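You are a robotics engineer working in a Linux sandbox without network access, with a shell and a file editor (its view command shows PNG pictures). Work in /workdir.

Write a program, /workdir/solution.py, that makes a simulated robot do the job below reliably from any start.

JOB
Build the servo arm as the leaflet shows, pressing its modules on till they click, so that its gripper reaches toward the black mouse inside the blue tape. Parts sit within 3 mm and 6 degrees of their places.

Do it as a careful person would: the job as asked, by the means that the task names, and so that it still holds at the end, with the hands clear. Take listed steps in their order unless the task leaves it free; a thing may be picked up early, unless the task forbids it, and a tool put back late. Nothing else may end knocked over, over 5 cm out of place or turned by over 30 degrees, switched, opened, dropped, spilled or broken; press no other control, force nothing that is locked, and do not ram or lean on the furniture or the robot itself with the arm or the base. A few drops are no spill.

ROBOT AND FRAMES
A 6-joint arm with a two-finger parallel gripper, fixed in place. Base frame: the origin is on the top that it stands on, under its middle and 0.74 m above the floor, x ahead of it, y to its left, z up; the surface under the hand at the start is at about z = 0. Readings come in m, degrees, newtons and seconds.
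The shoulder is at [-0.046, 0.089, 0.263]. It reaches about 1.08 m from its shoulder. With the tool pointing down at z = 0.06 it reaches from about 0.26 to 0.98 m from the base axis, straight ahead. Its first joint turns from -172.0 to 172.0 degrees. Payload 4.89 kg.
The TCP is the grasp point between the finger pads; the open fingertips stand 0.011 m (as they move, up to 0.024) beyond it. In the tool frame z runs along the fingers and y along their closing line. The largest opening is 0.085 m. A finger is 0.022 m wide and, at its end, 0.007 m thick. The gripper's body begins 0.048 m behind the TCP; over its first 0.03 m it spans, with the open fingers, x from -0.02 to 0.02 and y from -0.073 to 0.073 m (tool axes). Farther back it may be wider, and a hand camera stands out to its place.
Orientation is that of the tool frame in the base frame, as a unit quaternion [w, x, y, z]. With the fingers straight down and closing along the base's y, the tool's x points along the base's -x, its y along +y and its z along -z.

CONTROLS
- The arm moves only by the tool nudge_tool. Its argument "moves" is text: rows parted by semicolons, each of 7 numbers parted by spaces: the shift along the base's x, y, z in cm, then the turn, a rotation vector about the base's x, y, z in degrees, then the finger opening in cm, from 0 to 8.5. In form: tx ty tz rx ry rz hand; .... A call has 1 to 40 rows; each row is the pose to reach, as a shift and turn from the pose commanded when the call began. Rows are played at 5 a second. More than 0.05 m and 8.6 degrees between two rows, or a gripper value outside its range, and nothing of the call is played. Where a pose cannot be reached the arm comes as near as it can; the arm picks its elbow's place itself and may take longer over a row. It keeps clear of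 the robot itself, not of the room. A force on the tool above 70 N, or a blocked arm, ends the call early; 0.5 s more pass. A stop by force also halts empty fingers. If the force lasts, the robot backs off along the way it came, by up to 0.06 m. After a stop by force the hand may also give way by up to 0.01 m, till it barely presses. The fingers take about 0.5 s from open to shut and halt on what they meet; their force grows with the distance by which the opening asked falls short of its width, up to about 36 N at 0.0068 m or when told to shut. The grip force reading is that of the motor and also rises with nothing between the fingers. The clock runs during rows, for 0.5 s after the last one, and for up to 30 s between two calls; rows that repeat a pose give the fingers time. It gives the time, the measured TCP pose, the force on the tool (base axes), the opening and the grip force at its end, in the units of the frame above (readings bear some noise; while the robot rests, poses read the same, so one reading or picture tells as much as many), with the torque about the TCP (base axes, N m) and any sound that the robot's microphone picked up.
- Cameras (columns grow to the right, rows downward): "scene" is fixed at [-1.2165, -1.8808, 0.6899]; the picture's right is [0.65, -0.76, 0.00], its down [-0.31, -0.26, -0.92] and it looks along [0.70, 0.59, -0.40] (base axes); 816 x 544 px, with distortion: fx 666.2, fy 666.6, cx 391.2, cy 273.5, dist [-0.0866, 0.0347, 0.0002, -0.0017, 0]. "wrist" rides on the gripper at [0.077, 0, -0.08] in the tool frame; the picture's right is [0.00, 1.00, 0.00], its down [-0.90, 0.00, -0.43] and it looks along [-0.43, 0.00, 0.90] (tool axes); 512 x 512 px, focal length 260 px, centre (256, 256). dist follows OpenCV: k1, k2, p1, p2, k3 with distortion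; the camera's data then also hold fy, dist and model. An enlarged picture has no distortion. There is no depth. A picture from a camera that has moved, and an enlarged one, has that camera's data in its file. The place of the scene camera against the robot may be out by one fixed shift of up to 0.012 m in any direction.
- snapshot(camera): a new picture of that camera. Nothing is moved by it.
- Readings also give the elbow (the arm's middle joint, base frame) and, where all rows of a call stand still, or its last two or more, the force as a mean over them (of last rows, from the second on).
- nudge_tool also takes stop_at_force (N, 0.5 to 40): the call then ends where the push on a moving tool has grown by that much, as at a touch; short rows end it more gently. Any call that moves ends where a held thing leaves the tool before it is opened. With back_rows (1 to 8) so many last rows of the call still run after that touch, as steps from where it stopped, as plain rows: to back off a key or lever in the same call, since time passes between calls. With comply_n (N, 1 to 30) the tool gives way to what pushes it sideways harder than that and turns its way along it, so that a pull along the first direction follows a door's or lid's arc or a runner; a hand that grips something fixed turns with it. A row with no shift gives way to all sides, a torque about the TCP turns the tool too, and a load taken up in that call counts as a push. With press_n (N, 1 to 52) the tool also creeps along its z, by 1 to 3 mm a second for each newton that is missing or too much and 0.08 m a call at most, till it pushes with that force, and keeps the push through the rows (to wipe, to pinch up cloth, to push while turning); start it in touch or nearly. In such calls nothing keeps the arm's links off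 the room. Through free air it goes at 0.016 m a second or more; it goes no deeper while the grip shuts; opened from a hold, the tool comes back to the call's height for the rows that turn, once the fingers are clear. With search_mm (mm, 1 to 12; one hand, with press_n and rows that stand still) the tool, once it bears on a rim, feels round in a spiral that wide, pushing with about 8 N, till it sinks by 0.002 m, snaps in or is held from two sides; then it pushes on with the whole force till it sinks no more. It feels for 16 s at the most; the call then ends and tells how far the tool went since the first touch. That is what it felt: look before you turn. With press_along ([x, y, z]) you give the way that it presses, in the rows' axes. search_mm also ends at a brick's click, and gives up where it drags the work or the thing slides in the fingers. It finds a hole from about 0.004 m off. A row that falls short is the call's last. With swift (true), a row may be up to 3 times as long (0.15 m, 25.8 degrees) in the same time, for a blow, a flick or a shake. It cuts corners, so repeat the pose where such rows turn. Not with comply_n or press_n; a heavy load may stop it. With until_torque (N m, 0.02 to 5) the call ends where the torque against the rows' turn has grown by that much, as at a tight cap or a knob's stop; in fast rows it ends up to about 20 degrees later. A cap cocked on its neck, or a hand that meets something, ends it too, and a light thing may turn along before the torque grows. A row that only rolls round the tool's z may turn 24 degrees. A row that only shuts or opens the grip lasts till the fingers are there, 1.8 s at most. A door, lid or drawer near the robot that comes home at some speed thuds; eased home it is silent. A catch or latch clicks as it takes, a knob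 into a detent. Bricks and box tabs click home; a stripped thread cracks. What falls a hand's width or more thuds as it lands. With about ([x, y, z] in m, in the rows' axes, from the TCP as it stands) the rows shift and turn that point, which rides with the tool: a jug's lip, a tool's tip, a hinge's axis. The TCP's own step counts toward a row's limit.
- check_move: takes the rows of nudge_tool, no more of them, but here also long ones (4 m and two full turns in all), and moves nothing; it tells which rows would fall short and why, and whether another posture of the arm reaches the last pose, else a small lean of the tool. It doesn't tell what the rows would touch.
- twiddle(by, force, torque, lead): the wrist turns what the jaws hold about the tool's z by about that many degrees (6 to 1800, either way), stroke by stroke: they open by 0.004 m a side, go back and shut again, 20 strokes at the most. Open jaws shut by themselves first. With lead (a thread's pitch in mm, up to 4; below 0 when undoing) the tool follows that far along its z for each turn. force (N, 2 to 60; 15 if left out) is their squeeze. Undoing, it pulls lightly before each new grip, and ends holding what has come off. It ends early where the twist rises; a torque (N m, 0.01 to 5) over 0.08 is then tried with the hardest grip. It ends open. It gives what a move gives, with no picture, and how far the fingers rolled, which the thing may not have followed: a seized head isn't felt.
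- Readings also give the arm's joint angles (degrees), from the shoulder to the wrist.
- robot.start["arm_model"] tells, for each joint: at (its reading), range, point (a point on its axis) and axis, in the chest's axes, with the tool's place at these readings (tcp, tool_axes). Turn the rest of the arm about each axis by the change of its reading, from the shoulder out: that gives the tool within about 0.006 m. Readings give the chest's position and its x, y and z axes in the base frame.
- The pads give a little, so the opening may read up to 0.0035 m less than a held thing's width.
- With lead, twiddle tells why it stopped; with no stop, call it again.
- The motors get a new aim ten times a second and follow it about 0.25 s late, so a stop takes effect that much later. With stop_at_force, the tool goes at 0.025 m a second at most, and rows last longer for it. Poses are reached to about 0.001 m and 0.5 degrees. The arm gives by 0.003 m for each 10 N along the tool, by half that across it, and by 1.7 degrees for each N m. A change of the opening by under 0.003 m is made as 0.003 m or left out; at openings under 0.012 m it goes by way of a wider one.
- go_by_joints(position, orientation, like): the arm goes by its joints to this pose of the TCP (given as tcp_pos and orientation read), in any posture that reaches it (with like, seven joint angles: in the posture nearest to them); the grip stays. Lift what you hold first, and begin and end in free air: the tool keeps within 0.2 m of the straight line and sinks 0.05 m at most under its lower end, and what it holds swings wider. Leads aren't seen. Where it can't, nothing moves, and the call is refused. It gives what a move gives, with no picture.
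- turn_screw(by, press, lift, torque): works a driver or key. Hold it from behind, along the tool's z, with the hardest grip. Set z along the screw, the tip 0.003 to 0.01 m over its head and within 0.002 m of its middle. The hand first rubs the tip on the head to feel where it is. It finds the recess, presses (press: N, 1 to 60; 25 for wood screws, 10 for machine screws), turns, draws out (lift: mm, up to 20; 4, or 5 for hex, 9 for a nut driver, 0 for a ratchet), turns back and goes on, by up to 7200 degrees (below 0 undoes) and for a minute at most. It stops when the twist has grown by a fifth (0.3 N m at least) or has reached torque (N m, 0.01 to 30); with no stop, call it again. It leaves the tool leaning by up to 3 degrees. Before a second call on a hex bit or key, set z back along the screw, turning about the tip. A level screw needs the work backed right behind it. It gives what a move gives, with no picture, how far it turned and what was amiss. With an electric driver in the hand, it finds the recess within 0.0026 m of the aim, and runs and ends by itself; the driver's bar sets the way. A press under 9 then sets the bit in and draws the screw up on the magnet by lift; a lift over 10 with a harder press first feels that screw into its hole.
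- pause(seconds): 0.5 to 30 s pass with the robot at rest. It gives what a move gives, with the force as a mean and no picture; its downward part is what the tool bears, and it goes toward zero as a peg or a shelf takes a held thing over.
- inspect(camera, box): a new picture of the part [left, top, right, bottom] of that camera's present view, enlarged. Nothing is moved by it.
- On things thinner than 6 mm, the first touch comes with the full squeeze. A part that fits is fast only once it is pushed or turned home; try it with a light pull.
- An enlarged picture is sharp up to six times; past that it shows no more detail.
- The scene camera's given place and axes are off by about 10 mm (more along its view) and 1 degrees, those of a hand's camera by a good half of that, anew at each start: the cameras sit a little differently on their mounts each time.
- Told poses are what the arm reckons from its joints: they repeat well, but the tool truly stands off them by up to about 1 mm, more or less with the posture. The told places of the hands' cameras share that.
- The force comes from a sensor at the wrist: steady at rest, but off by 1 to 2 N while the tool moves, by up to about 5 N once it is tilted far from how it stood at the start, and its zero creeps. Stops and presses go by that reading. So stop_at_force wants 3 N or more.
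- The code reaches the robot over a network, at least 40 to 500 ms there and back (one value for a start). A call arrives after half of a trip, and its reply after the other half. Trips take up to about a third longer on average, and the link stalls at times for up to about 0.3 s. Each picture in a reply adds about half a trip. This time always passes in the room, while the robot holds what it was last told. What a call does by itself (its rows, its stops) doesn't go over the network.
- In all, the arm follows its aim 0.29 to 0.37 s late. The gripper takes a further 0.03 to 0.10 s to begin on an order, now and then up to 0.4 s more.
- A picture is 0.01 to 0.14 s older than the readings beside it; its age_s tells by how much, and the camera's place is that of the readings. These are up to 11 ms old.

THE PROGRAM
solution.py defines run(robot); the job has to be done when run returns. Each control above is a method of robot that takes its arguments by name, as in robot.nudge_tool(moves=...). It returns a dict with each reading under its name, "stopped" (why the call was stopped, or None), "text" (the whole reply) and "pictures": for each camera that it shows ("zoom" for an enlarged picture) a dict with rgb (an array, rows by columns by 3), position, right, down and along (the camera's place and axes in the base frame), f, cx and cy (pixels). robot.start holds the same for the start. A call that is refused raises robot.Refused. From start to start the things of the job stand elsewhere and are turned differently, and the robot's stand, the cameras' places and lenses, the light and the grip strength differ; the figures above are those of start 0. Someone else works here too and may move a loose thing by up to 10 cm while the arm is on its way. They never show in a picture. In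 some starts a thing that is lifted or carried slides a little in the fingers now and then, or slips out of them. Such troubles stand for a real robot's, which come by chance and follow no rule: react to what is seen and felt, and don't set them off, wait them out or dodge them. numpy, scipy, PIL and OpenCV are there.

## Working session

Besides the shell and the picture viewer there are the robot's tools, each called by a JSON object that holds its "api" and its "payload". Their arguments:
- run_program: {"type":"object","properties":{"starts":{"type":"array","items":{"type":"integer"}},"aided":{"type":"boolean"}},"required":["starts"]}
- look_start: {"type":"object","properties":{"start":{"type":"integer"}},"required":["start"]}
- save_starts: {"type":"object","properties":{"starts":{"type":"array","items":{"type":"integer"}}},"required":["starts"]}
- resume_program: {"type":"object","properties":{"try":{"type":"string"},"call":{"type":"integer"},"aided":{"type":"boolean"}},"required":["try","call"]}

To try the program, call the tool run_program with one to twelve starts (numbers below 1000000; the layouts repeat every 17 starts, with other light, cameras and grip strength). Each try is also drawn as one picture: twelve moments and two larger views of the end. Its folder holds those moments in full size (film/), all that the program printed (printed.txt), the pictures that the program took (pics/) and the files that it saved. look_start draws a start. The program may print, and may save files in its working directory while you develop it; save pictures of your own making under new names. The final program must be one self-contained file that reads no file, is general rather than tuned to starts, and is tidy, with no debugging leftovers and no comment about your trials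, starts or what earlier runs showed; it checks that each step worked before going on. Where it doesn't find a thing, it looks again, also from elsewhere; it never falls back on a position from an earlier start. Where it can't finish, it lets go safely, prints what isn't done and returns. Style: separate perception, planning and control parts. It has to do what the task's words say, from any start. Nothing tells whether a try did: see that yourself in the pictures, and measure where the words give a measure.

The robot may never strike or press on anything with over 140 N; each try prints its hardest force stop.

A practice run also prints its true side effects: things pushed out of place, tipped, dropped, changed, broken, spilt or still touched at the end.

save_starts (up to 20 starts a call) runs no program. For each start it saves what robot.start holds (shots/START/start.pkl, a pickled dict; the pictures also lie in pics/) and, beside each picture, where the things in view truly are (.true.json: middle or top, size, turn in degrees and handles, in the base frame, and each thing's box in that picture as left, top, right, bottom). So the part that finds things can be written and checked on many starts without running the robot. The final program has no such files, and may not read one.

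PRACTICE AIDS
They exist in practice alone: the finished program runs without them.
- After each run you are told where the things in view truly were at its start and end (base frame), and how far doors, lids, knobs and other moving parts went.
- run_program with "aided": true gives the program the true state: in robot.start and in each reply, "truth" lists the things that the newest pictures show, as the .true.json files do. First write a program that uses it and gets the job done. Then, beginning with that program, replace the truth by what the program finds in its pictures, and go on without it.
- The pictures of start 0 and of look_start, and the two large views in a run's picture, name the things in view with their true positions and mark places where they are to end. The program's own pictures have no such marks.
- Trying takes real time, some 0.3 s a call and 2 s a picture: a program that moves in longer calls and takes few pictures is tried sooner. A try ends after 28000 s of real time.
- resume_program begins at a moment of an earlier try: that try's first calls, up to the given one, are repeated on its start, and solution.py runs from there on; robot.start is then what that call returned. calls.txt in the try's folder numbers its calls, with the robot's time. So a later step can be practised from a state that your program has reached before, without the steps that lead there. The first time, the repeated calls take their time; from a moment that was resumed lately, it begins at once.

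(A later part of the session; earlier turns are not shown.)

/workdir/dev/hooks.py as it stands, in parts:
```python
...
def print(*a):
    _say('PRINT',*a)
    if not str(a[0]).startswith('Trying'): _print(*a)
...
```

{"api": "run_program", "payload": {"starts": [10004,10011,10012,10013,10014,10015,10016,10017,10018,10019,10020,10021], "aided": false}}

```text
start 10004: the program ran to its end; ended at 1478 s after 851 calls; force stops 0; side effects: none; picture: runs/077_start10004/film.png
truly, at the start (base frame, m): arm battery middle [0.225, 0.259, 0.013], turned -160.0 degrees; black mouse middle [0.305, 0.387, 0.016], turned 79.0 degrees; servo controller middle [0.427, 0.057, 0.012], turned 163.0 degrees; red stop button middle [0.49, 0.399, 0.013], turned -53.0 degrees; base servo middle [0.856, 0.021, 0.024], turned 149.0 degrees; turntable middle [0.849, 0.341, 0.012], turned -121.0 degrees; shoulder servo middle [0.795, 0.182, 0.024], turned 127.0 degrees; upper arm link middle [0.597, 0.081, 0.039], turned 61.0 degrees; blue elbow servo middle [1.016, 0.311, 0.024], turned 7.0 degrees; forearm tube middle [0.671, 0.431, 0.013], turned 0.0 degrees; counterweight middle [0.823, 0.091, 0.008], turned -120.0 degrees; wrist servo middle [0.295, 0.11, 0.033], turned 67.0 degrees; small gripper middle [0.418, 0.178, 0.06], turned 87.0 degrees; white camera middle [0.613, 0.141, 0.013], turned -105.0 degrees; wooden gripper stand middle [0.305, 0.215, 0.047], turned 0.0 degrees; round buzzer middle [0.145, 0.305, 0.009], turned 0.0 degrees
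truly, at the end (base frame, m): arm battery middle [0.583, 0.223, 0.029], turned -2.0 degrees; black mouse middle [0.506, 0.31, 0.03], turned -2.0 degrees; servo controller middle [0.665, 0.221, 0.029], turned -2.0 degrees; red stop button middle [0.503, 0.227, 0.03], turned -91.0 degrees; base servo middle [0.656, 0.304, 0.04], turned -2.0 degrees; turntable middle [0.665, 0.304, 0.066], turned -2.0 degrees; shoulder servo middle [0.673, 0.303, 0.091], turned -2.0 degrees; upper arm link middle [0.665, 0.304, 0.144], turned -2.0 degrees; blue elbow servo middle [0.672, 0.303, 0.197], turned -2.0 degrees; forearm tube middle [0.626, 0.305, 0.223], turned -3.0 degrees; counterweight middle [0.695, 0.302, 0.234], turned -2.0 degrees; wrist servo middle [0.53, 0.308, 0.215], turned -2.0 degrees; small gripper middle [0.505, 0.31, 0.162], turned 178.0 degrees; white camera middle [0.53, 0.309, 0.251], turned -2.0 degrees; arm base board middle [0.589, 0.271, 0.019], turned -2.0 degrees
Trying again: the part slipped out of the fingers.
Trying again: the board is not where it was.
Trying again: the part slipped out of the fingers.
Trying again: the part slipped out of the fingers.
Trying again: the part slipped out of the fingers.
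The servo arm is built.

start 10011: the program ran to its end; ended at 895 s after 494 calls; force stops 0; side effects: none; picture: runs/077_start10011/film.png
truly, at the start (base frame, m): arm battery middle [0.225, 0.433, 0.013], turned -52.0 degrees; black mouse middle [0.469, 0.091, 0.016], turned -177.0 degrees; servo controller middle [0.332, 0.15, 0.012], turned 82.0 degrees; red stop button middle [0.382, 0.428, 0.013], turned -42.0 degrees; base servo middle [0.581, 0.133, 0.024], turned 56.0 degrees; turntable middle [0.977, 0.249, 0.012], turned 168.0 degrees; shoulder servo middle [0.754, 0.035, 0.024], turned -77.0 degrees; upper arm link middle [0.765, 0.519, 0.039], turned -67.0 degrees; blue elbow servo middle [0.873, 0.361, 0.024], turned -19.0 degrees; forearm tube middle [0.661, 0.393, 0.013], turned -3.0 degrees; counterweight middle [0.83, 0.21, 0.008], turned 120.0 degrees; wrist servo middle [0.338, 0.319, 0.033], turned -13.0 degrees; small gripper middle [0.168, 0.356, 0.06], turned 52.0 degrees; white camera middle [0.257, 0.373, 0.013], turned 8.0 degrees; arm base board middle [0.555, 0.27, 0.019], turned 0.0 degrees; wooden gripper stand middle [0.255, 0.215, 0.047], turned 0.0 degrees
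truly, at the end (base frame, m): arm battery middle [0.55, 0.222, 0.029], turned 0.0 degrees; black mouse middle [0.471, 0.305, 0.03], turned 0.0 degrees; servo controller middle [0.633, 0.222, 0.029], turned 0.0 degrees; red stop button middle [0.47, 0.222, 0.03], turned -91.0 degrees; base servo middle [0.62, 0.305, 0.04], turned 0.0 degrees; turntable middle [0.63, 0.305, 0.066], turned 180.0 degrees; shoulder servo middle [0.637, 0.305, 0.091], turned 0.0 degrees; upper arm link middle [0.63, 0.305, 0.144], turned 0.0 degrees; blue elbow servo middle [0.637, 0.305, 0.197], turned 0.0 degrees; forearm tube middle [0.59, 0.305, 0.223], turned 0.0 degrees; counterweight middle [0.659, 0.305, 0.234], turned -1.0 degrees; wrist servo middle [0.494, 0.304, 0.215], turned 0.0 degrees; small gripper middle [0.47, 0.305, 0.162], turned 0.0 degrees; white camera middle [0.494, 0.305, 0.251], turned 0.0 degrees; arm base board middle [0.555, 0.27, 0.019], turned 0.0 degrees; arm leaflet middle [0.508, 0.569, 0.133], turned -2.0 degrees
The servo arm is built.

start 10012: the program ran to its end; ended at 1209 s after 701 calls; force stops 0; side effects: none; picture: runs/077_start10012/film.png
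truly, at the start (base frame, m): arm battery middle [0.45, 0.035, 0.013], turned -97.0 degrees; black mouse middle [0.355, 0.271, 0.016], turned -55.0 degrees; red stop button middle [0.58, 0.028, 0.013], turned 40.0 degrees; base servo middle [0.654, 0.052, 0.024], turned 127.0 degrees; turntable middle [0.759, 0.051, 0.012], turned 174.0 degrees; shoulder servo middle [0.845, 0.271, 0.024], turned -71.0 degrees; upper arm link middle [0.872, 0.368, 0.039], turned -121.0 degrees; blue elbow servo middle [0.927, 0.217, 0.024], turned 156.0 degrees; forearm tube middle [0.588, 0.383, 0.013], turned -14.0 degrees; wrist servo middle [0.424, 0.384, 0.033], turned 20.0 degrees; white camera middle [0.429, 0.188, 0.013], turned 98.0 degrees
truly, at the end (base frame, m): arm battery middle [0.6, 0.172, 0.029], turned 0.0 degrees; black mouse middle [0.52, 0.255, 0.03], turned 0.0 degrees; servo controller middle [0.683, 0.172, 0.029], turned 0.0 degrees; red stop button middle [0.52, 0.172, 0.03], turned -1.0 degrees; base servo middle [0.67, 0.255, 0.04], turned 0.0 degrees; turntable middle [0.68, 0.255, 0.066], turned -180.0 degrees; shoulder servo middle [0.688, 0.255, 0.091], turned 0.0 degrees; upper arm link middle [0.68, 0.255, 0.144], turned 0.0 degrees; blue elbow servo middle [0.687, 0.255, 0.197], turned 0.0 degrees; forearm tube middle [0.641, 0.255, 0.223], turned 0.0 degrees; counterweight middle [0.709, 0.255, 0.234], turned 0.0 degrees; wrist servo middle [0.545, 0.254, 0.215], turned 0.0 degrees; small gripper middle [0.52, 0.255, 0.162], turned -180.0 degrees; white camera middle [0.544, 0.255, 0.251], turned 0.0 degrees; arm base board middle [0.605, 0.22, 0.019], turned 0.0 degrees
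Trying again: the part slipped out of the fingers.
Trying again: the part slipped out of the fingers.
Trying again: the part slipped out of the fingers.
Trying again: the part slipped out of the fingers.
Trying again: the part slipped out of the fingers.
The servo arm is built.

start 10013: the program ran to its end; ended at 758 s after 450 calls; force stops 0; side effects: none; picture: runs/077_start10013/film.png
truly, at the start (base frame, m): black mouse middle [0.584, 0.326, 0.016], turned -173.0 degrees; servo controller middle [0.394, -0.067, 0.012], turned 57.0 degrees; base servo middle [0.847, 0.147, 0.024], turned 128.0 degrees; turntable middle [1.055, 0.096, 0.012], turned -108.0 degrees; shoulder servo middle [0.916, 0.137, 0.024], turned -169.0 degrees; upper arm link middle [0.785, 0.047, 0.039], turned -89.0 degrees; blue elbow servo middle [0.932, -0.027, 0.024], turned 68.0 degrees; forearm tube middle [0.798, 0.328, 0.013], turned 1.0 degrees; counterweight middle [0.867, 0.216, 0.008], turned 36.0 degrees; wrist servo middle [0.597, -0.066, 0.033], turned -27.0 degrees; small gripper middle [0.643, 0.016, 0.06], turned 55.0 degrees; wooden gripper stand middle [0.355, 0.115, 0.047], turned 0.0 degrees
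truly, at the end (base frame, m): arm battery middle [0.65, 0.122, 0.029], turned 0.0 degrees; black mouse middle [0.57, 0.204, 0.03], turned 0.0 degrees; servo controller middle [0.733, 0.122, 0.029], turned 0.0 degrees; red stop button middle [0.57, 0.122, 0.03], turned 179.0 degrees; base servo middle [0.72, 0.205, 0.04], turned 0.0 degrees; turntable middle [0.73, 0.205, 0.066], turned 180.0 degrees; shoulder servo middle [0.737, 0.205, 0.091], turned 0.0 degrees; upper arm link middle [0.73, 0.205, 0.144], turned 0.0 degrees; blue elbow servo middle [0.737, 0.205, 0.197], turned 0.0 degrees; forearm tube middle [0.69, 0.205, 0.223], turned 0.0 degrees; counterweight middle [0.759, 0.205, 0.234], turned 0.0 degrees; wrist servo middle [0.594, 0.205, 0.215], turned 0.0 degrees; small gripper middle [0.57, 0.206, 0.162], turned 0.0 degrees; white camera middle [0.594, 0.206, 0.251], turned 0.0 degrees; arm base board middle [0.655, 0.17, 0.019], turned 0.0 degrees
The servo arm is built.

start 10014: the program ran to its end; ended at 1232 s after 657 calls; force stops 0; side effects: none; picture: runs/077_start10014/film.png
truly, at the start (base frame, m): arm battery middle [0.355, 0.308, 0.013], turned -16.0 degrees; black mouse middle [0.446, 0.368, 0.016], turned -79.0 degrees; servo controller middle [0.598, -0.013, 0.012], turned -92.0 degrees; red stop button middle [0.301, 0.379, 0.013], turned -103.0 degrees; base servo middle [0.84, 0.347, 0.024], turned -35.0 degrees; turntable middle [0.678, 0.062, 0.012], turned -68.0 degrees; shoulder servo middle [0.835, 0.281, 0.024], turned -173.0 degrees; upper arm link middle [0.856, 0.214, 0.039], turned -116.0 degrees; blue elbow servo middle [1.001, 0.216, 0.024], turned 151.0 degrees; forearm tube middle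 [0.63, 0.39, 0.013], turned 10.0 degrees; counterweight middle [0.789, 0.147, 0.008], turned -133.0 degrees; wrist servo middle [0.269, 0.275, 0.033], turned -128.0 degrees; small gripper middle [0.414, 0.118, 0.06], turned -131.0 degrees; white camera middle [0.377, 0.392, 0.013], turned -168.0 degrees; arm leaflet middle [0.591, 0.536, 0.133], turned 0.0 degrees; wooden gripper stand middle [0.305, 0.165, 0.047], turned 0.0 degrees
truly, at the end (base frame, m): arm battery middle [0.601, 0.172, 0.029], turned 0.0 degrees; black mouse middle [0.52, 0.255, 0.03], turned 0.0 degrees; servo controller middle [0.683, 0.172, 0.029], turned 0.0 degrees; red stop button middle [0.52, 0.172, 0.03], turned -91.0 degrees; base servo middle [0.67, 0.255, 0.04], turned 0.0 degrees; turntable middle [0.68, 0.255, 0.066], turned 0.0 degrees; shoulder servo middle [0.688, 0.255, 0.091], turned 0.0 degrees; upper arm link middle [0.68, 0.255, 0.144], turned 180.0 degrees; blue elbow servo middle [0.687, 0.255, 0.197], turned 0.0 degrees; forearm tube middle [0.641, 0.255, 0.223], turned 0.0 degrees; counterweight middle [0.71, 0.255, 0.234], turned 0.0 degrees; wrist servo middle [0.545, 0.254, 0.215], turned 0.0 degrees; small gripper middle [0.52, 0.255, 0.162], turned -180.0 degrees; white camera middle [0.545, 0.255, 0.251], turned 0.0 degrees; arm base board middle [0.605, 0.22, 0.019], turned 0.0 degrees
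Trying again: the part slipped out of the fingers.
Trying again: the fingers did not close on the battery.
Trying again: the part slipped out of the fingers.
The servo arm is built.

start 10015: the program ran to its end; ended at 1074 s after 570 calls; force stops 0; side effects: none; picture: runs/077_start10015/film.png
truly, at the start (base frame, m): arm battery middle [0.288, -0.382, 0.013], turned -113.0 degrees; black mouse middle [0.663, -0.21, 0.016], turned -55.0 degrees; servo controller middle [0.374, -0.022, 0.012], turned 142.0 degrees; red stop button middle [0.554, -0.119, 0.013], turned -94.0 degrees; base servo middle [0.942, -0.436, 0.024], turned -115.0 degrees; turntable middle [0.7, -0.742, 0.012], turned 93.0 degrees; shoulder servo middle [0.8, -0.545, 0.024], turned 101.0 degrees; upper arm link middle [0.742, -0.59, 0.039], turned 149.0 degrees; blue elbow servo middle [0.696, -0.526, 0.024], turned 74.0 degrees; forearm tube middle [0.919, -0.573, 0.013], turned 32.0 degrees; counterweight middle [0.527, -0.546, 0.008], turned 154.0 degrees; wrist servo middle [0.459, -0.149, 0.033], turned -79.0 degrees; small gripper middle [0.348, -0.431, 0.06], turned 91.0 degrees; white camera middle [0.494, 0.003, 0.013], turned 40.0 degrees; green terminal block middle [0.32, 0.041, 0.011], turned -45.0 degrees; green terminal block middle [0.299, 0.097, 0.011], turned -45.0 degrees
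truly, at the end (base frame, m): arm battery middle [0.545, -0.373, 0.029], turned -44.0 degrees; black mouse middle [0.544, -0.258, 0.03], turned -44.0 degrees; servo controller middle [0.605, -0.43, 0.029], turned -44.0 degrees; red stop button middle [0.487, -0.318, 0.03], turned -136.0 degrees; base servo middle [0.653, -0.361, 0.04], turned -44.0 degrees; turntable middle [0.66, -0.368, 0.066], turned 136.0 degrees; shoulder servo middle [0.665, -0.373, 0.091], turned -43.0 degrees; upper arm link middle [0.66, -0.368, 0.144], turned 137.0 degrees; blue elbow servo middle [0.665, -0.373, 0.197], turned -44.0 degrees; forearm tube middle [0.631, -0.34, 0.223], turned -44.0 degrees; counterweight middle [0.681, -0.388, 0.234], turned -43.0 degrees; wrist servo middle [0.562, -0.275, 0.215], turned -44.0 degrees; small gripper middle [0.544, -0.257, 0.162], turned 137.0 degrees; white camera middle [0.562, -0.274, 0.251], turned -44.0 degrees; arm base board middle [0.582, -0.341, 0.019], turned -44.0 degrees
Trying again: the board is not where it was.
The servo arm is built.

start 10016: the program ran to its end; ended at 1102 s after 603 calls; force stops 0; side effects: none; picture: runs/077_start10016/film.png
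truly, at the start (base frame, m): arm battery middle [0.445, 0.2, 0.013], turned 4.0 degrees; black mouse middle [0.459, 0.431, 0.016], turned 178.0 degrees; servo controller middle [0.302, 0.113, 0.012], turned -155.0 degrees; red stop button middle [0.47, 0.054, 0.013], turned -8.0 degrees; base servo middle [0.921, 0.335, 0.024], turned 83.0 degrees; turntable middle [0.977, 0.183, 0.012], turned 120.0 degrees; shoulder servo middle [0.889, 0.096, 0.024], turned -17.0 degrees; upper arm link middle [0.816, 0.437, 0.039], turned 147.0 degrees; blue elbow servo middle [0.972, 0.465, 0.024], turned -63.0 degrees; forearm tube middle [0.661, 0.419, 0.013], turned -20.0 degrees; counterweight middle [0.853, 0.271, 0.008], turned -64.0 degrees; wrist servo middle [0.415, 0.282, 0.033], turned -165.0 degrees; small gripper middle [0.346, 0.401, 0.06], turned -113.0 degrees; white camera middle [0.53, 0.131, 0.013], turned -166.0 degrees; wooden gripper stand middle [0.355, 0.215, 0.047], turned 0.0 degrees; arm base board middle [0.655, 0.27, 0.019], turned 0.0 degrees
truly, at the end (base frame, m): arm battery middle [0.651, 0.222, 0.029], turned 0.0 degrees; black mouse middle [0.57, 0.306, 0.03], turned 0.0 degrees; servo controller middle [0.733, 0.222, 0.029], turned 0.0 degrees; red stop button middle [0.57, 0.222, 0.03], turned 0.0 degrees; base servo middle [0.72, 0.305, 0.04], turned 0.0 degrees; turntable middle [0.73, 0.305, 0.066], turned 180.0 degrees; shoulder servo middle [0.738, 0.305, 0.091], turned 0.0 degrees; upper arm link middle [0.73, 0.305, 0.144], turned 180.0 degrees; blue elbow servo middle [0.737, 0.305, 0.197], turned 0.0 degrees; forearm tube middle [0.691, 0.305, 0.223], turned 0.0 degrees; counterweight middle [0.76, 0.305, 0.234], turned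 0.0 degrees; wrist servo middle [0.595, 0.305, 0.215], turned 0.0 degrees; small gripper middle [0.57, 0.306, 0.162], turned -180.0 degrees; white camera middle [0.595, 0.306, 0.251], turned 0.0 degrees; arm base board middle [0.655, 0.27, 0.019], turned 0.0 degrees
Trying again: the part slipped out of the fingers.
Trying again: the part slipped out of the fingers.
The servo arm is built.

start 10017: the program ran to its end; ended at 1116 s after 594 calls; force stops 0; side effects: none; picture: runs/077_start10017/film.png
truly, at the start (base frame, m): arm battery middle [0.437, -0.127, 0.013], turned -79.0 degrees; black mouse middle [0.526, -0.043, 0.016], turned 47.0 degrees; servo controller middle [0.271, -0.177, 0.012], turned 167.0 degrees; red stop button middle [0.488, -0.362, 0.013], turned 14.0 degrees; base servo middle [0.802, -0.302, 0.024], turned -95.0 degrees; turntable middle [0.73, -0.477, 0.012], turned 19.0 degrees; shoulder servo middle [0.671, -0.536, 0.024], turned 86.0 degrees; upper arm link middle [0.827, -0.528, 0.039], turned -98.0 degrees; blue elbow servo middle [0.941, -0.268, 0.024], turned -115.0 degrees; forearm tube middle [0.976, -0.519, 0.013], turned -152.0 degrees; counterweight middle [0.523, -0.44, 0.008], turned 157.0 degrees; wrist servo middle [0.649, -0.13, 0.033], turned -58.0 degrees; small gripper middle [0.531, 0.12, 0.06], turned 169.0 degrees; white camera middle [0.695, -0.195, 0.013], turned 101.0 degrees; wooden gripper stand middle [0.332, -0.099, 0.047], turned -45.0 degrees; green terminal block middle [0.32, 0.112, 0.011], turned -45.0 degrees
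truly, at the end (base frame, m): arm battery middle [0.546, -0.303, 0.029], turned -45.0 degrees; black mouse middle [0.547, -0.187, 0.03], turned -45.0 degrees; servo controller middle [0.604, -0.361, 0.029], turned -45.0 degrees; red stop button middle [0.489, -0.246, 0.03], turned 44.0 degrees; base servo middle [0.654, -0.293, 0.04], turned -45.0 degrees; turntable middle [0.661, -0.3, 0.066], turned -45.0 degrees; shoulder servo middle [0.666, -0.306, 0.091], turned -45.0 degrees; upper arm link middle [0.66, -0.3, 0.144], turned 135.0 degrees; blue elbow servo middle [0.666, -0.305, 0.197], turned -45.0 degrees; forearm tube middle [0.633, -0.272, 0.223], turned -45.0 degrees; counterweight middle [0.681, -0.321, 0.234], turned -45.0 degrees; wrist servo middle [0.564, -0.205, 0.215], turned -45.0 degrees; small gripper middle [0.547, -0.187, 0.162], turned 135.0 degrees; white camera middle [0.565, -0.204, 0.251], turned -45.0 degrees; arm base board middle [0.583, -0.272, 0.019], turned -45.0 degrees
Trying again: the part slipped out of the fingers.
Trying again: the part slipped out of the fingers.
The servo arm is built.

start 10018: the program ran to its end; ended at 849 s after 511 calls; force stops 0; side effects: none; picture: runs/077_start10018/film.png
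truly, at the start (base frame, m): arm battery middle [0.351, 0.317, 0.013], turned 138.0 degrees; black mouse middle [0.56, 0.429, 0.016], turned -2.0 degrees; servo controller middle [0.456, 0.371, 0.012], turned -103.0 degrees; red stop button middle [0.367, 0.398, 0.013], turned -102.0 degrees; base servo middle [0.861, 0.395, 0.024], turned 48.0 degrees; turntable middle [0.685, 0.107, 0.012], turned 67.0 degrees; shoulder servo middle [0.842, 0.161, 0.024], turned 7.0 degrees; upper arm link middle [1.022, 0.118, 0.039], turned -159.0 degrees; blue elbow servo middle [0.939, 0.06, 0.024], turned -101.0 degrees; forearm tube middle [0.733, 0.435, 0.013], turned -14.0 degrees; counterweight middle [0.983, 0.32, 0.008], turned 32.0 degrees; wrist servo middle [0.6, 0.109, 0.033], turned -68.0 degrees; small gripper middle [0.262, 0.219, 0.06], turned -134.0 degrees; white camera middle [0.43, 0.269, 0.013], turned -66.0 degrees; wooden gripper stand middle [0.355, 0.215, 0.047], turned 0.0 degrees; green terminal block middle [0.197, 0.355, 0.011], turned 0.0 degrees
truly, at the end (base frame, m): arm battery middle [0.65, 0.222, 0.029], turned 0.0 degrees; black mouse middle [0.57, 0.305, 0.03], turned 0.0 degrees; servo controller middle [0.733, 0.222, 0.029], turned 0.0 degrees; red stop button middle [0.57, 0.222, 0.03], turned -90.0 degrees; base servo middle [0.72, 0.305, 0.04], turned 0.0 degrees; turntable middle [0.73, 0.305, 0.066], turned 0.0 degrees; shoulder servo middle [0.738, 0.305, 0.091], turned 0.0 degrees; upper arm link middle [0.73, 0.305, 0.144], turned 180.0 degrees; blue elbow servo middle [0.737, 0.305, 0.197], turned 0.0 degrees; forearm tube middle [0.691, 0.305, 0.223], turned 0.0 degrees; counterweight middle [0.76, 0.305, 0.234], turned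 0.0 degrees; wrist servo middle [0.595, 0.304, 0.215], turned 0.0 degrees; small gripper middle [0.57, 0.305, 0.162], turned -180.0 degrees; white camera middle [0.595, 0.305, 0.251], turned 0.0 degrees
The servo arm is built.

start 10019: the program ran to its end; ended at 971 s after 604 calls; force stops 0; side effects: none; picture: runs/077_start10019/film.png
truly, at the start (base frame, m): arm battery middle [0.381, -0.338, 0.013], turned -105.0 degrees; black mouse middle [0.543, -0.425, 0.016], turned -167.0 degrees; servo controller middle [0.312, -0.11, 0.012], turned 140.0 degrees; red stop button middle [0.647, -0.057, 0.013], turned -117.0 degrees; turntable middle [0.867, -0.536, 0.012], turned -59.0 degrees; shoulder servo middle [0.862, -0.641, 0.024], turned -26.0 degrees; upper arm link middle [0.647, -0.579, 0.039], turned -76.0 degrees; forearm tube middle [0.734, -0.147, 0.013], turned -53.0 degrees; counterweight middle [0.664, -0.468, 0.008], turned -176.0 degrees; small gripper middle [0.556, -0.095, 0.06], turned -41.0 degrees; white camera middle [0.473, -0.161, 0.013], turned -171.0 degrees; wooden gripper stand middle [0.403, -0.099, 0.047], turned -45.0 degrees
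truly, at the end (base frame, m): arm battery middle [0.616, -0.303, 0.029], turned -45.0 degrees; black mouse middle [0.62, -0.187, 0.03], turned -45.0 degrees; servo controller middle [0.675, -0.361, 0.029], turned -45.0 degrees; red stop button middle [0.56, -0.246, 0.03], turned -134.0 degrees; base servo middle [0.725, -0.293, 0.04], turned -45.0 degrees; turntable middle [0.732, -0.301, 0.066], turned -45.0 degrees; shoulder servo middle [0.737, -0.306, 0.091], turned -45.0 degrees; upper arm link middle [0.732, -0.3, 0.144], turned -45.0 degrees; blue elbow servo middle [0.737, -0.305, 0.197], turned -45.0 degrees; forearm tube middle [0.704, -0.273, 0.223], turned -45.0 degrees; counterweight middle [0.753, -0.321, 0.234], turned -45.0 degrees; wrist servo middle [0.635, -0.206, 0.215], turned -45.0 degrees; small gripper middle [0.618, -0.188, 0.162], turned -45.0 degrees; white camera middle [0.635, -0.205, 0.251], turned -45.0 degrees; arm base board middle [0.654, -0.272, 0.019], turned -45.0 degrees
Trying again: the part slipped out of the fingers.
Trying again: the part slipped out of the fingers.
Trying again: the wrist servo has tilted in the fingers.
The servo arm is built.

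start 10020: the program ran to its end; ended at 915 s after 537 calls; force stops 0; side effects: none; picture: runs/077_start10020/film.png
truly, at the start (base frame, m): arm battery middle [0.489, -0.156, 0.013], turned 115.0 degrees; black mouse middle [0.626, -0.173, 0.016], turned -21.0 degrees; servo controller middle [0.434, -0.094, 0.012], turned -150.0 degrees; red stop button middle [0.537, -0.057, 0.013], turned 13.0 degrees; base servo middle [0.795, -0.557, 0.024], turned 155.0 degrees; turntable middle [0.581, -0.584, 0.012], turned 2.0 degrees; upper arm link middle [0.875, -0.421, 0.039], turned -140.0 degrees; blue elbow servo middle [0.911, -0.601, 0.024], turned 67.0 degrees; forearm tube middle [0.777, -0.34, 0.013], turned -31.0 degrees; counterweight middle [0.729, -0.746, 0.008], turned -131.0 degrees; wrist servo middle [0.388, -0.014, 0.033], turned -112.0 degrees; small gripper middle [0.294, -0.301, 0.06], turned -112.0 degrees; white camera middle [0.525, -0.499, 0.013], turned -16.0 degrees; board leaflet middle [0.342, 0.335, 0.133], turned -45.0 degrees; green terminal block middle [0.299, 0.097, 0.011], turned -45.0 degrees; green terminal block middle [0.32, 0.041, 0.011], turned -45.0 degrees
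truly, at the end (base frame, m): arm battery middle [0.544, -0.374, 0.029], turned -45.0 degrees; black mouse middle [0.546, -0.259, 0.03], turned -45.0 degrees; servo controller middle [0.604, -0.433, 0.029], turned -45.0 degrees; red stop button middle [0.488, -0.318, 0.03], turned -45.0 degrees; base servo middle [0.653, -0.365, 0.04], turned -45.0 degrees; turntable middle [0.66, -0.372, 0.066], turned -45.0 degrees; shoulder servo middle [0.665, -0.377, 0.091], turned -45.0 degrees; upper arm link middle [0.66, -0.372, 0.144], turned 135.0 degrees; blue elbow servo middle [0.665, -0.377, 0.197], turned -45.0 degrees; forearm tube middle [0.632, -0.344, 0.223], turned -45.0 degrees; counterweight middle [0.681, -0.393, 0.234], turned -45.0 degrees; wrist servo middle [0.564, -0.277, 0.215], turned -45.0 degrees; small gripper middle [0.547, -0.259, 0.162], turned -45.0 degrees; white camera middle [0.564, -0.276, 0.251], turned -46.0 degrees; arm base board middle [0.582, -0.344, 0.019], turned -45.0 degrees
Trying again: the fingers did not close on the forearm.
The servo arm is built.

start 10021: the program ran to its end; ended at 951 s after 519 calls; force stops 0; side effects: none; picture: runs/077_start10021/film.png
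truly, at the start (base frame, m): arm battery middle [0.225, 0.259, 0.013], turned -160.0 degrees; black mouse middle [0.305, 0.387, 0.016], turned 79.0 degrees; servo controller middle [0.427, 0.057, 0.012], turned 163.0 degrees; red stop button middle [0.49, 0.399, 0.013], turned -53.0 degrees; base servo middle [0.856, 0.022, 0.024], turned 149.0 degrees; turntable middle [0.849, 0.342, 0.012], turned -121.0 degrees; shoulder servo middle [0.795, 0.183, 0.024], turned 127.0 degrees; upper arm link middle [0.597, 0.081, 0.039], turned 61.0 degrees; blue elbow servo middle [1.016, 0.311, 0.024], turned 7.0 degrees; forearm tube middle [0.67, 0.431, 0.013], turned 0.0 degrees; counterweight middle [0.823, 0.091, 0.008], turned -120.0 degrees; wrist servo middle [0.295, 0.11, 0.033], turned 67.0 degrees; small gripper middle [0.418, 0.178, 0.06], turned 87.0 degrees; white camera middle [0.613, 0.141, 0.013], turned -105.0 degrees; wooden gripper stand middle [0.305, 0.215, 0.047], turned 0.0 degrees; arm base board middle [0.605, 0.27, 0.019], turned 0.0 degrees
truly, at the end (base frame, m): arm battery middle [0.6, 0.222, 0.029], turned 0.0 degrees; black mouse middle [0.52, 0.305, 0.03], turned 0.0 degrees; servo controller middle [0.683, 0.222, 0.029], turned 0.0 degrees; red stop button middle [0.52, 0.222, 0.03], turned -89.0 degrees; base servo middle [0.67, 0.305, 0.04], turned 0.0 degrees; turntable middle [0.68, 0.305, 0.066], turned 180.0 degrees; shoulder servo middle [0.688, 0.305, 0.091], turned 0.0 degrees; upper arm link middle [0.68, 0.305, 0.144], turned 0.0 degrees; blue elbow servo middle [0.687, 0.305, 0.197], turned 0.0 degrees; forearm tube middle [0.641, 0.305, 0.223], turned 0.0 degrees; counterweight middle [0.709, 0.305, 0.234], turned 0.0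 degrees; wrist servo middle [0.545, 0.305, 0.215], turned 0.0 degrees; small gripper middle [0.52, 0.306, 0.162], turned 180.0 degrees; white camera middle [0.544, 0.306, 0.251], turned 0.0 degrees; arm base board middle [0.605, 0.27, 0.019], turned 0.0 degrees
Trying again: the fingers did not close on the counterweight.
The servo arm is built.
```

```bash
cd /workdir && cmp solution.py runs/077_start10021/solution.py && echo "solution.py is the version that was tried" && python - <<'E'
import numpy as np
exp=[(-5,-48,29,360),(-85,35,30,360),(78,-48,29,360),(-85,-48,30,90),(65,35,40,360),(75,35,66,180),(83,35,91,360),(75,35,144,180),(82,35,197,360),(36,35,223,360),(105,35,234,360),(-60,34,215,360),(-85,35,162,180),(-61,35,251,360)]
runs={10004:((589,271,-2),[(583,223,29,-2),(506,310,30,-2),(665,221,29,-2),(503,227,30,-91),(656,304,40,-2),(665,304,66,-2),(673,303,91,-2),(665,304,144,-2),(672,303,197,-2),(626,305,223,-3),(695,302,234,-2),(530,308,215,-2),(505,310,162,178),(530,309,251,-2)]),
10015:((582,-341,-44),[(545,-373,29,-44),(544,-258,30,-44),(605,-430,29,-44),(487,-318,30,-136),(653,-361,40,-44),(660,-368,66,136),(665,-373,91,-43),(660,-368,144,137),(665,-373,197,-44),(631,-340,223,-44),(681,-388,234,-43),(562,-275,215,-44),(544,-257,162,137),(562,-274,251,-44)]),
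10020:((582,-344,-45),[(544,-374,29,-45),(546,-259,30,-45),(604,-433,29,-45),(488,-318,30,-45),(653,-365,40,-45),(660,-372,66,-45),(665,-377,91,-45),(660,-372,144,135),(665,-377,197,-45),(632,-344,223,-45),(681,-393,234,-45),(564,-277,215,-45),(547,-259,162,-45),(564,-276,251,-46)])}
for s,((bx,by,a),got) in runs.items():
    c,n=np.cos(np.radians(a)),np.sin(np.radians(a))
    d=[np.linalg.norm([bx+c*x-n*y-g[0],by+n*x+c*y-g[1],z-g[2]]) for (x,y,z,p),g in zip(exp,got)]
    t=[abs((g[3]-a+p/2)%p-p/2) for (x,y,z,p),g in zip(exp,got)]
    print(s,'worst %.1f mm, %.0f deg'%(max(d),max(t)))
E
grep -c slipped runs/077_start*/printed.txt | tr '\n' ' '
```

```text
solution.py is the version that was tried
10004 worst 1.3 mm, 1 deg
10015 worst 1.7 mm, 2 deg
10020 worst 1.0 mm, 1 deg
runs/077_start10004/printed.txt:4 runs/077_start10011/printed.txt:0 runs/077_start10012/printed.txt:5 runs/077_start10013/printed.txt:0 runs/077_start10014/printed.txt:2 runs/077_start10015/printed.txt:0 runs/077_start10016/printed.txt:2 runs/077_start10017/printed.txt:2 runs/077_start10018/printed.txt:0 runs/077_start10019/printed.txt:2 runs/077_start10020/printed.txt:0 runs/077_start10021/printed.txt:0 
```

View /workdir/runs/077_start10004/film.png

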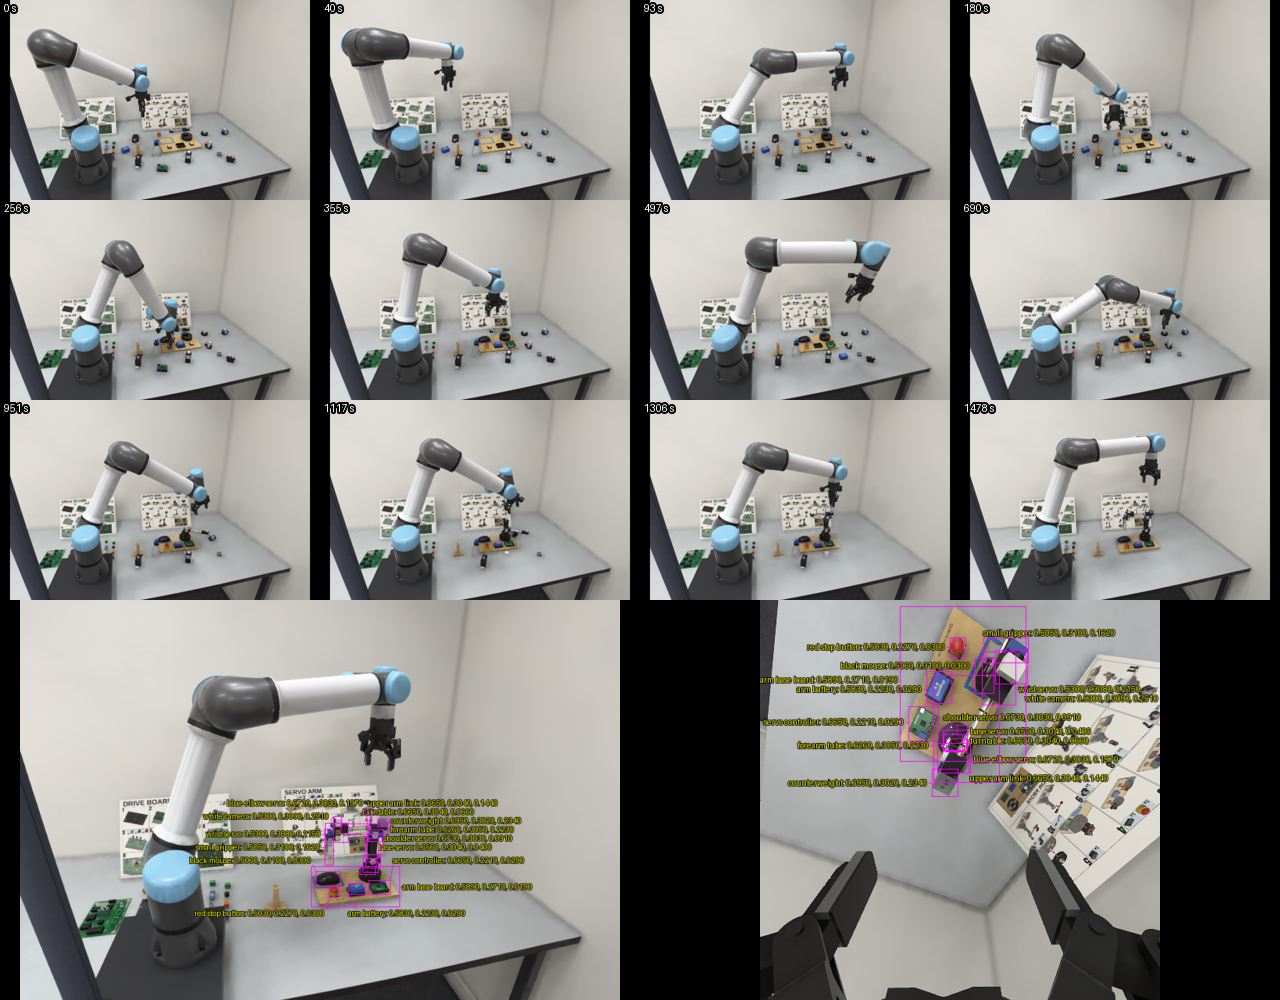

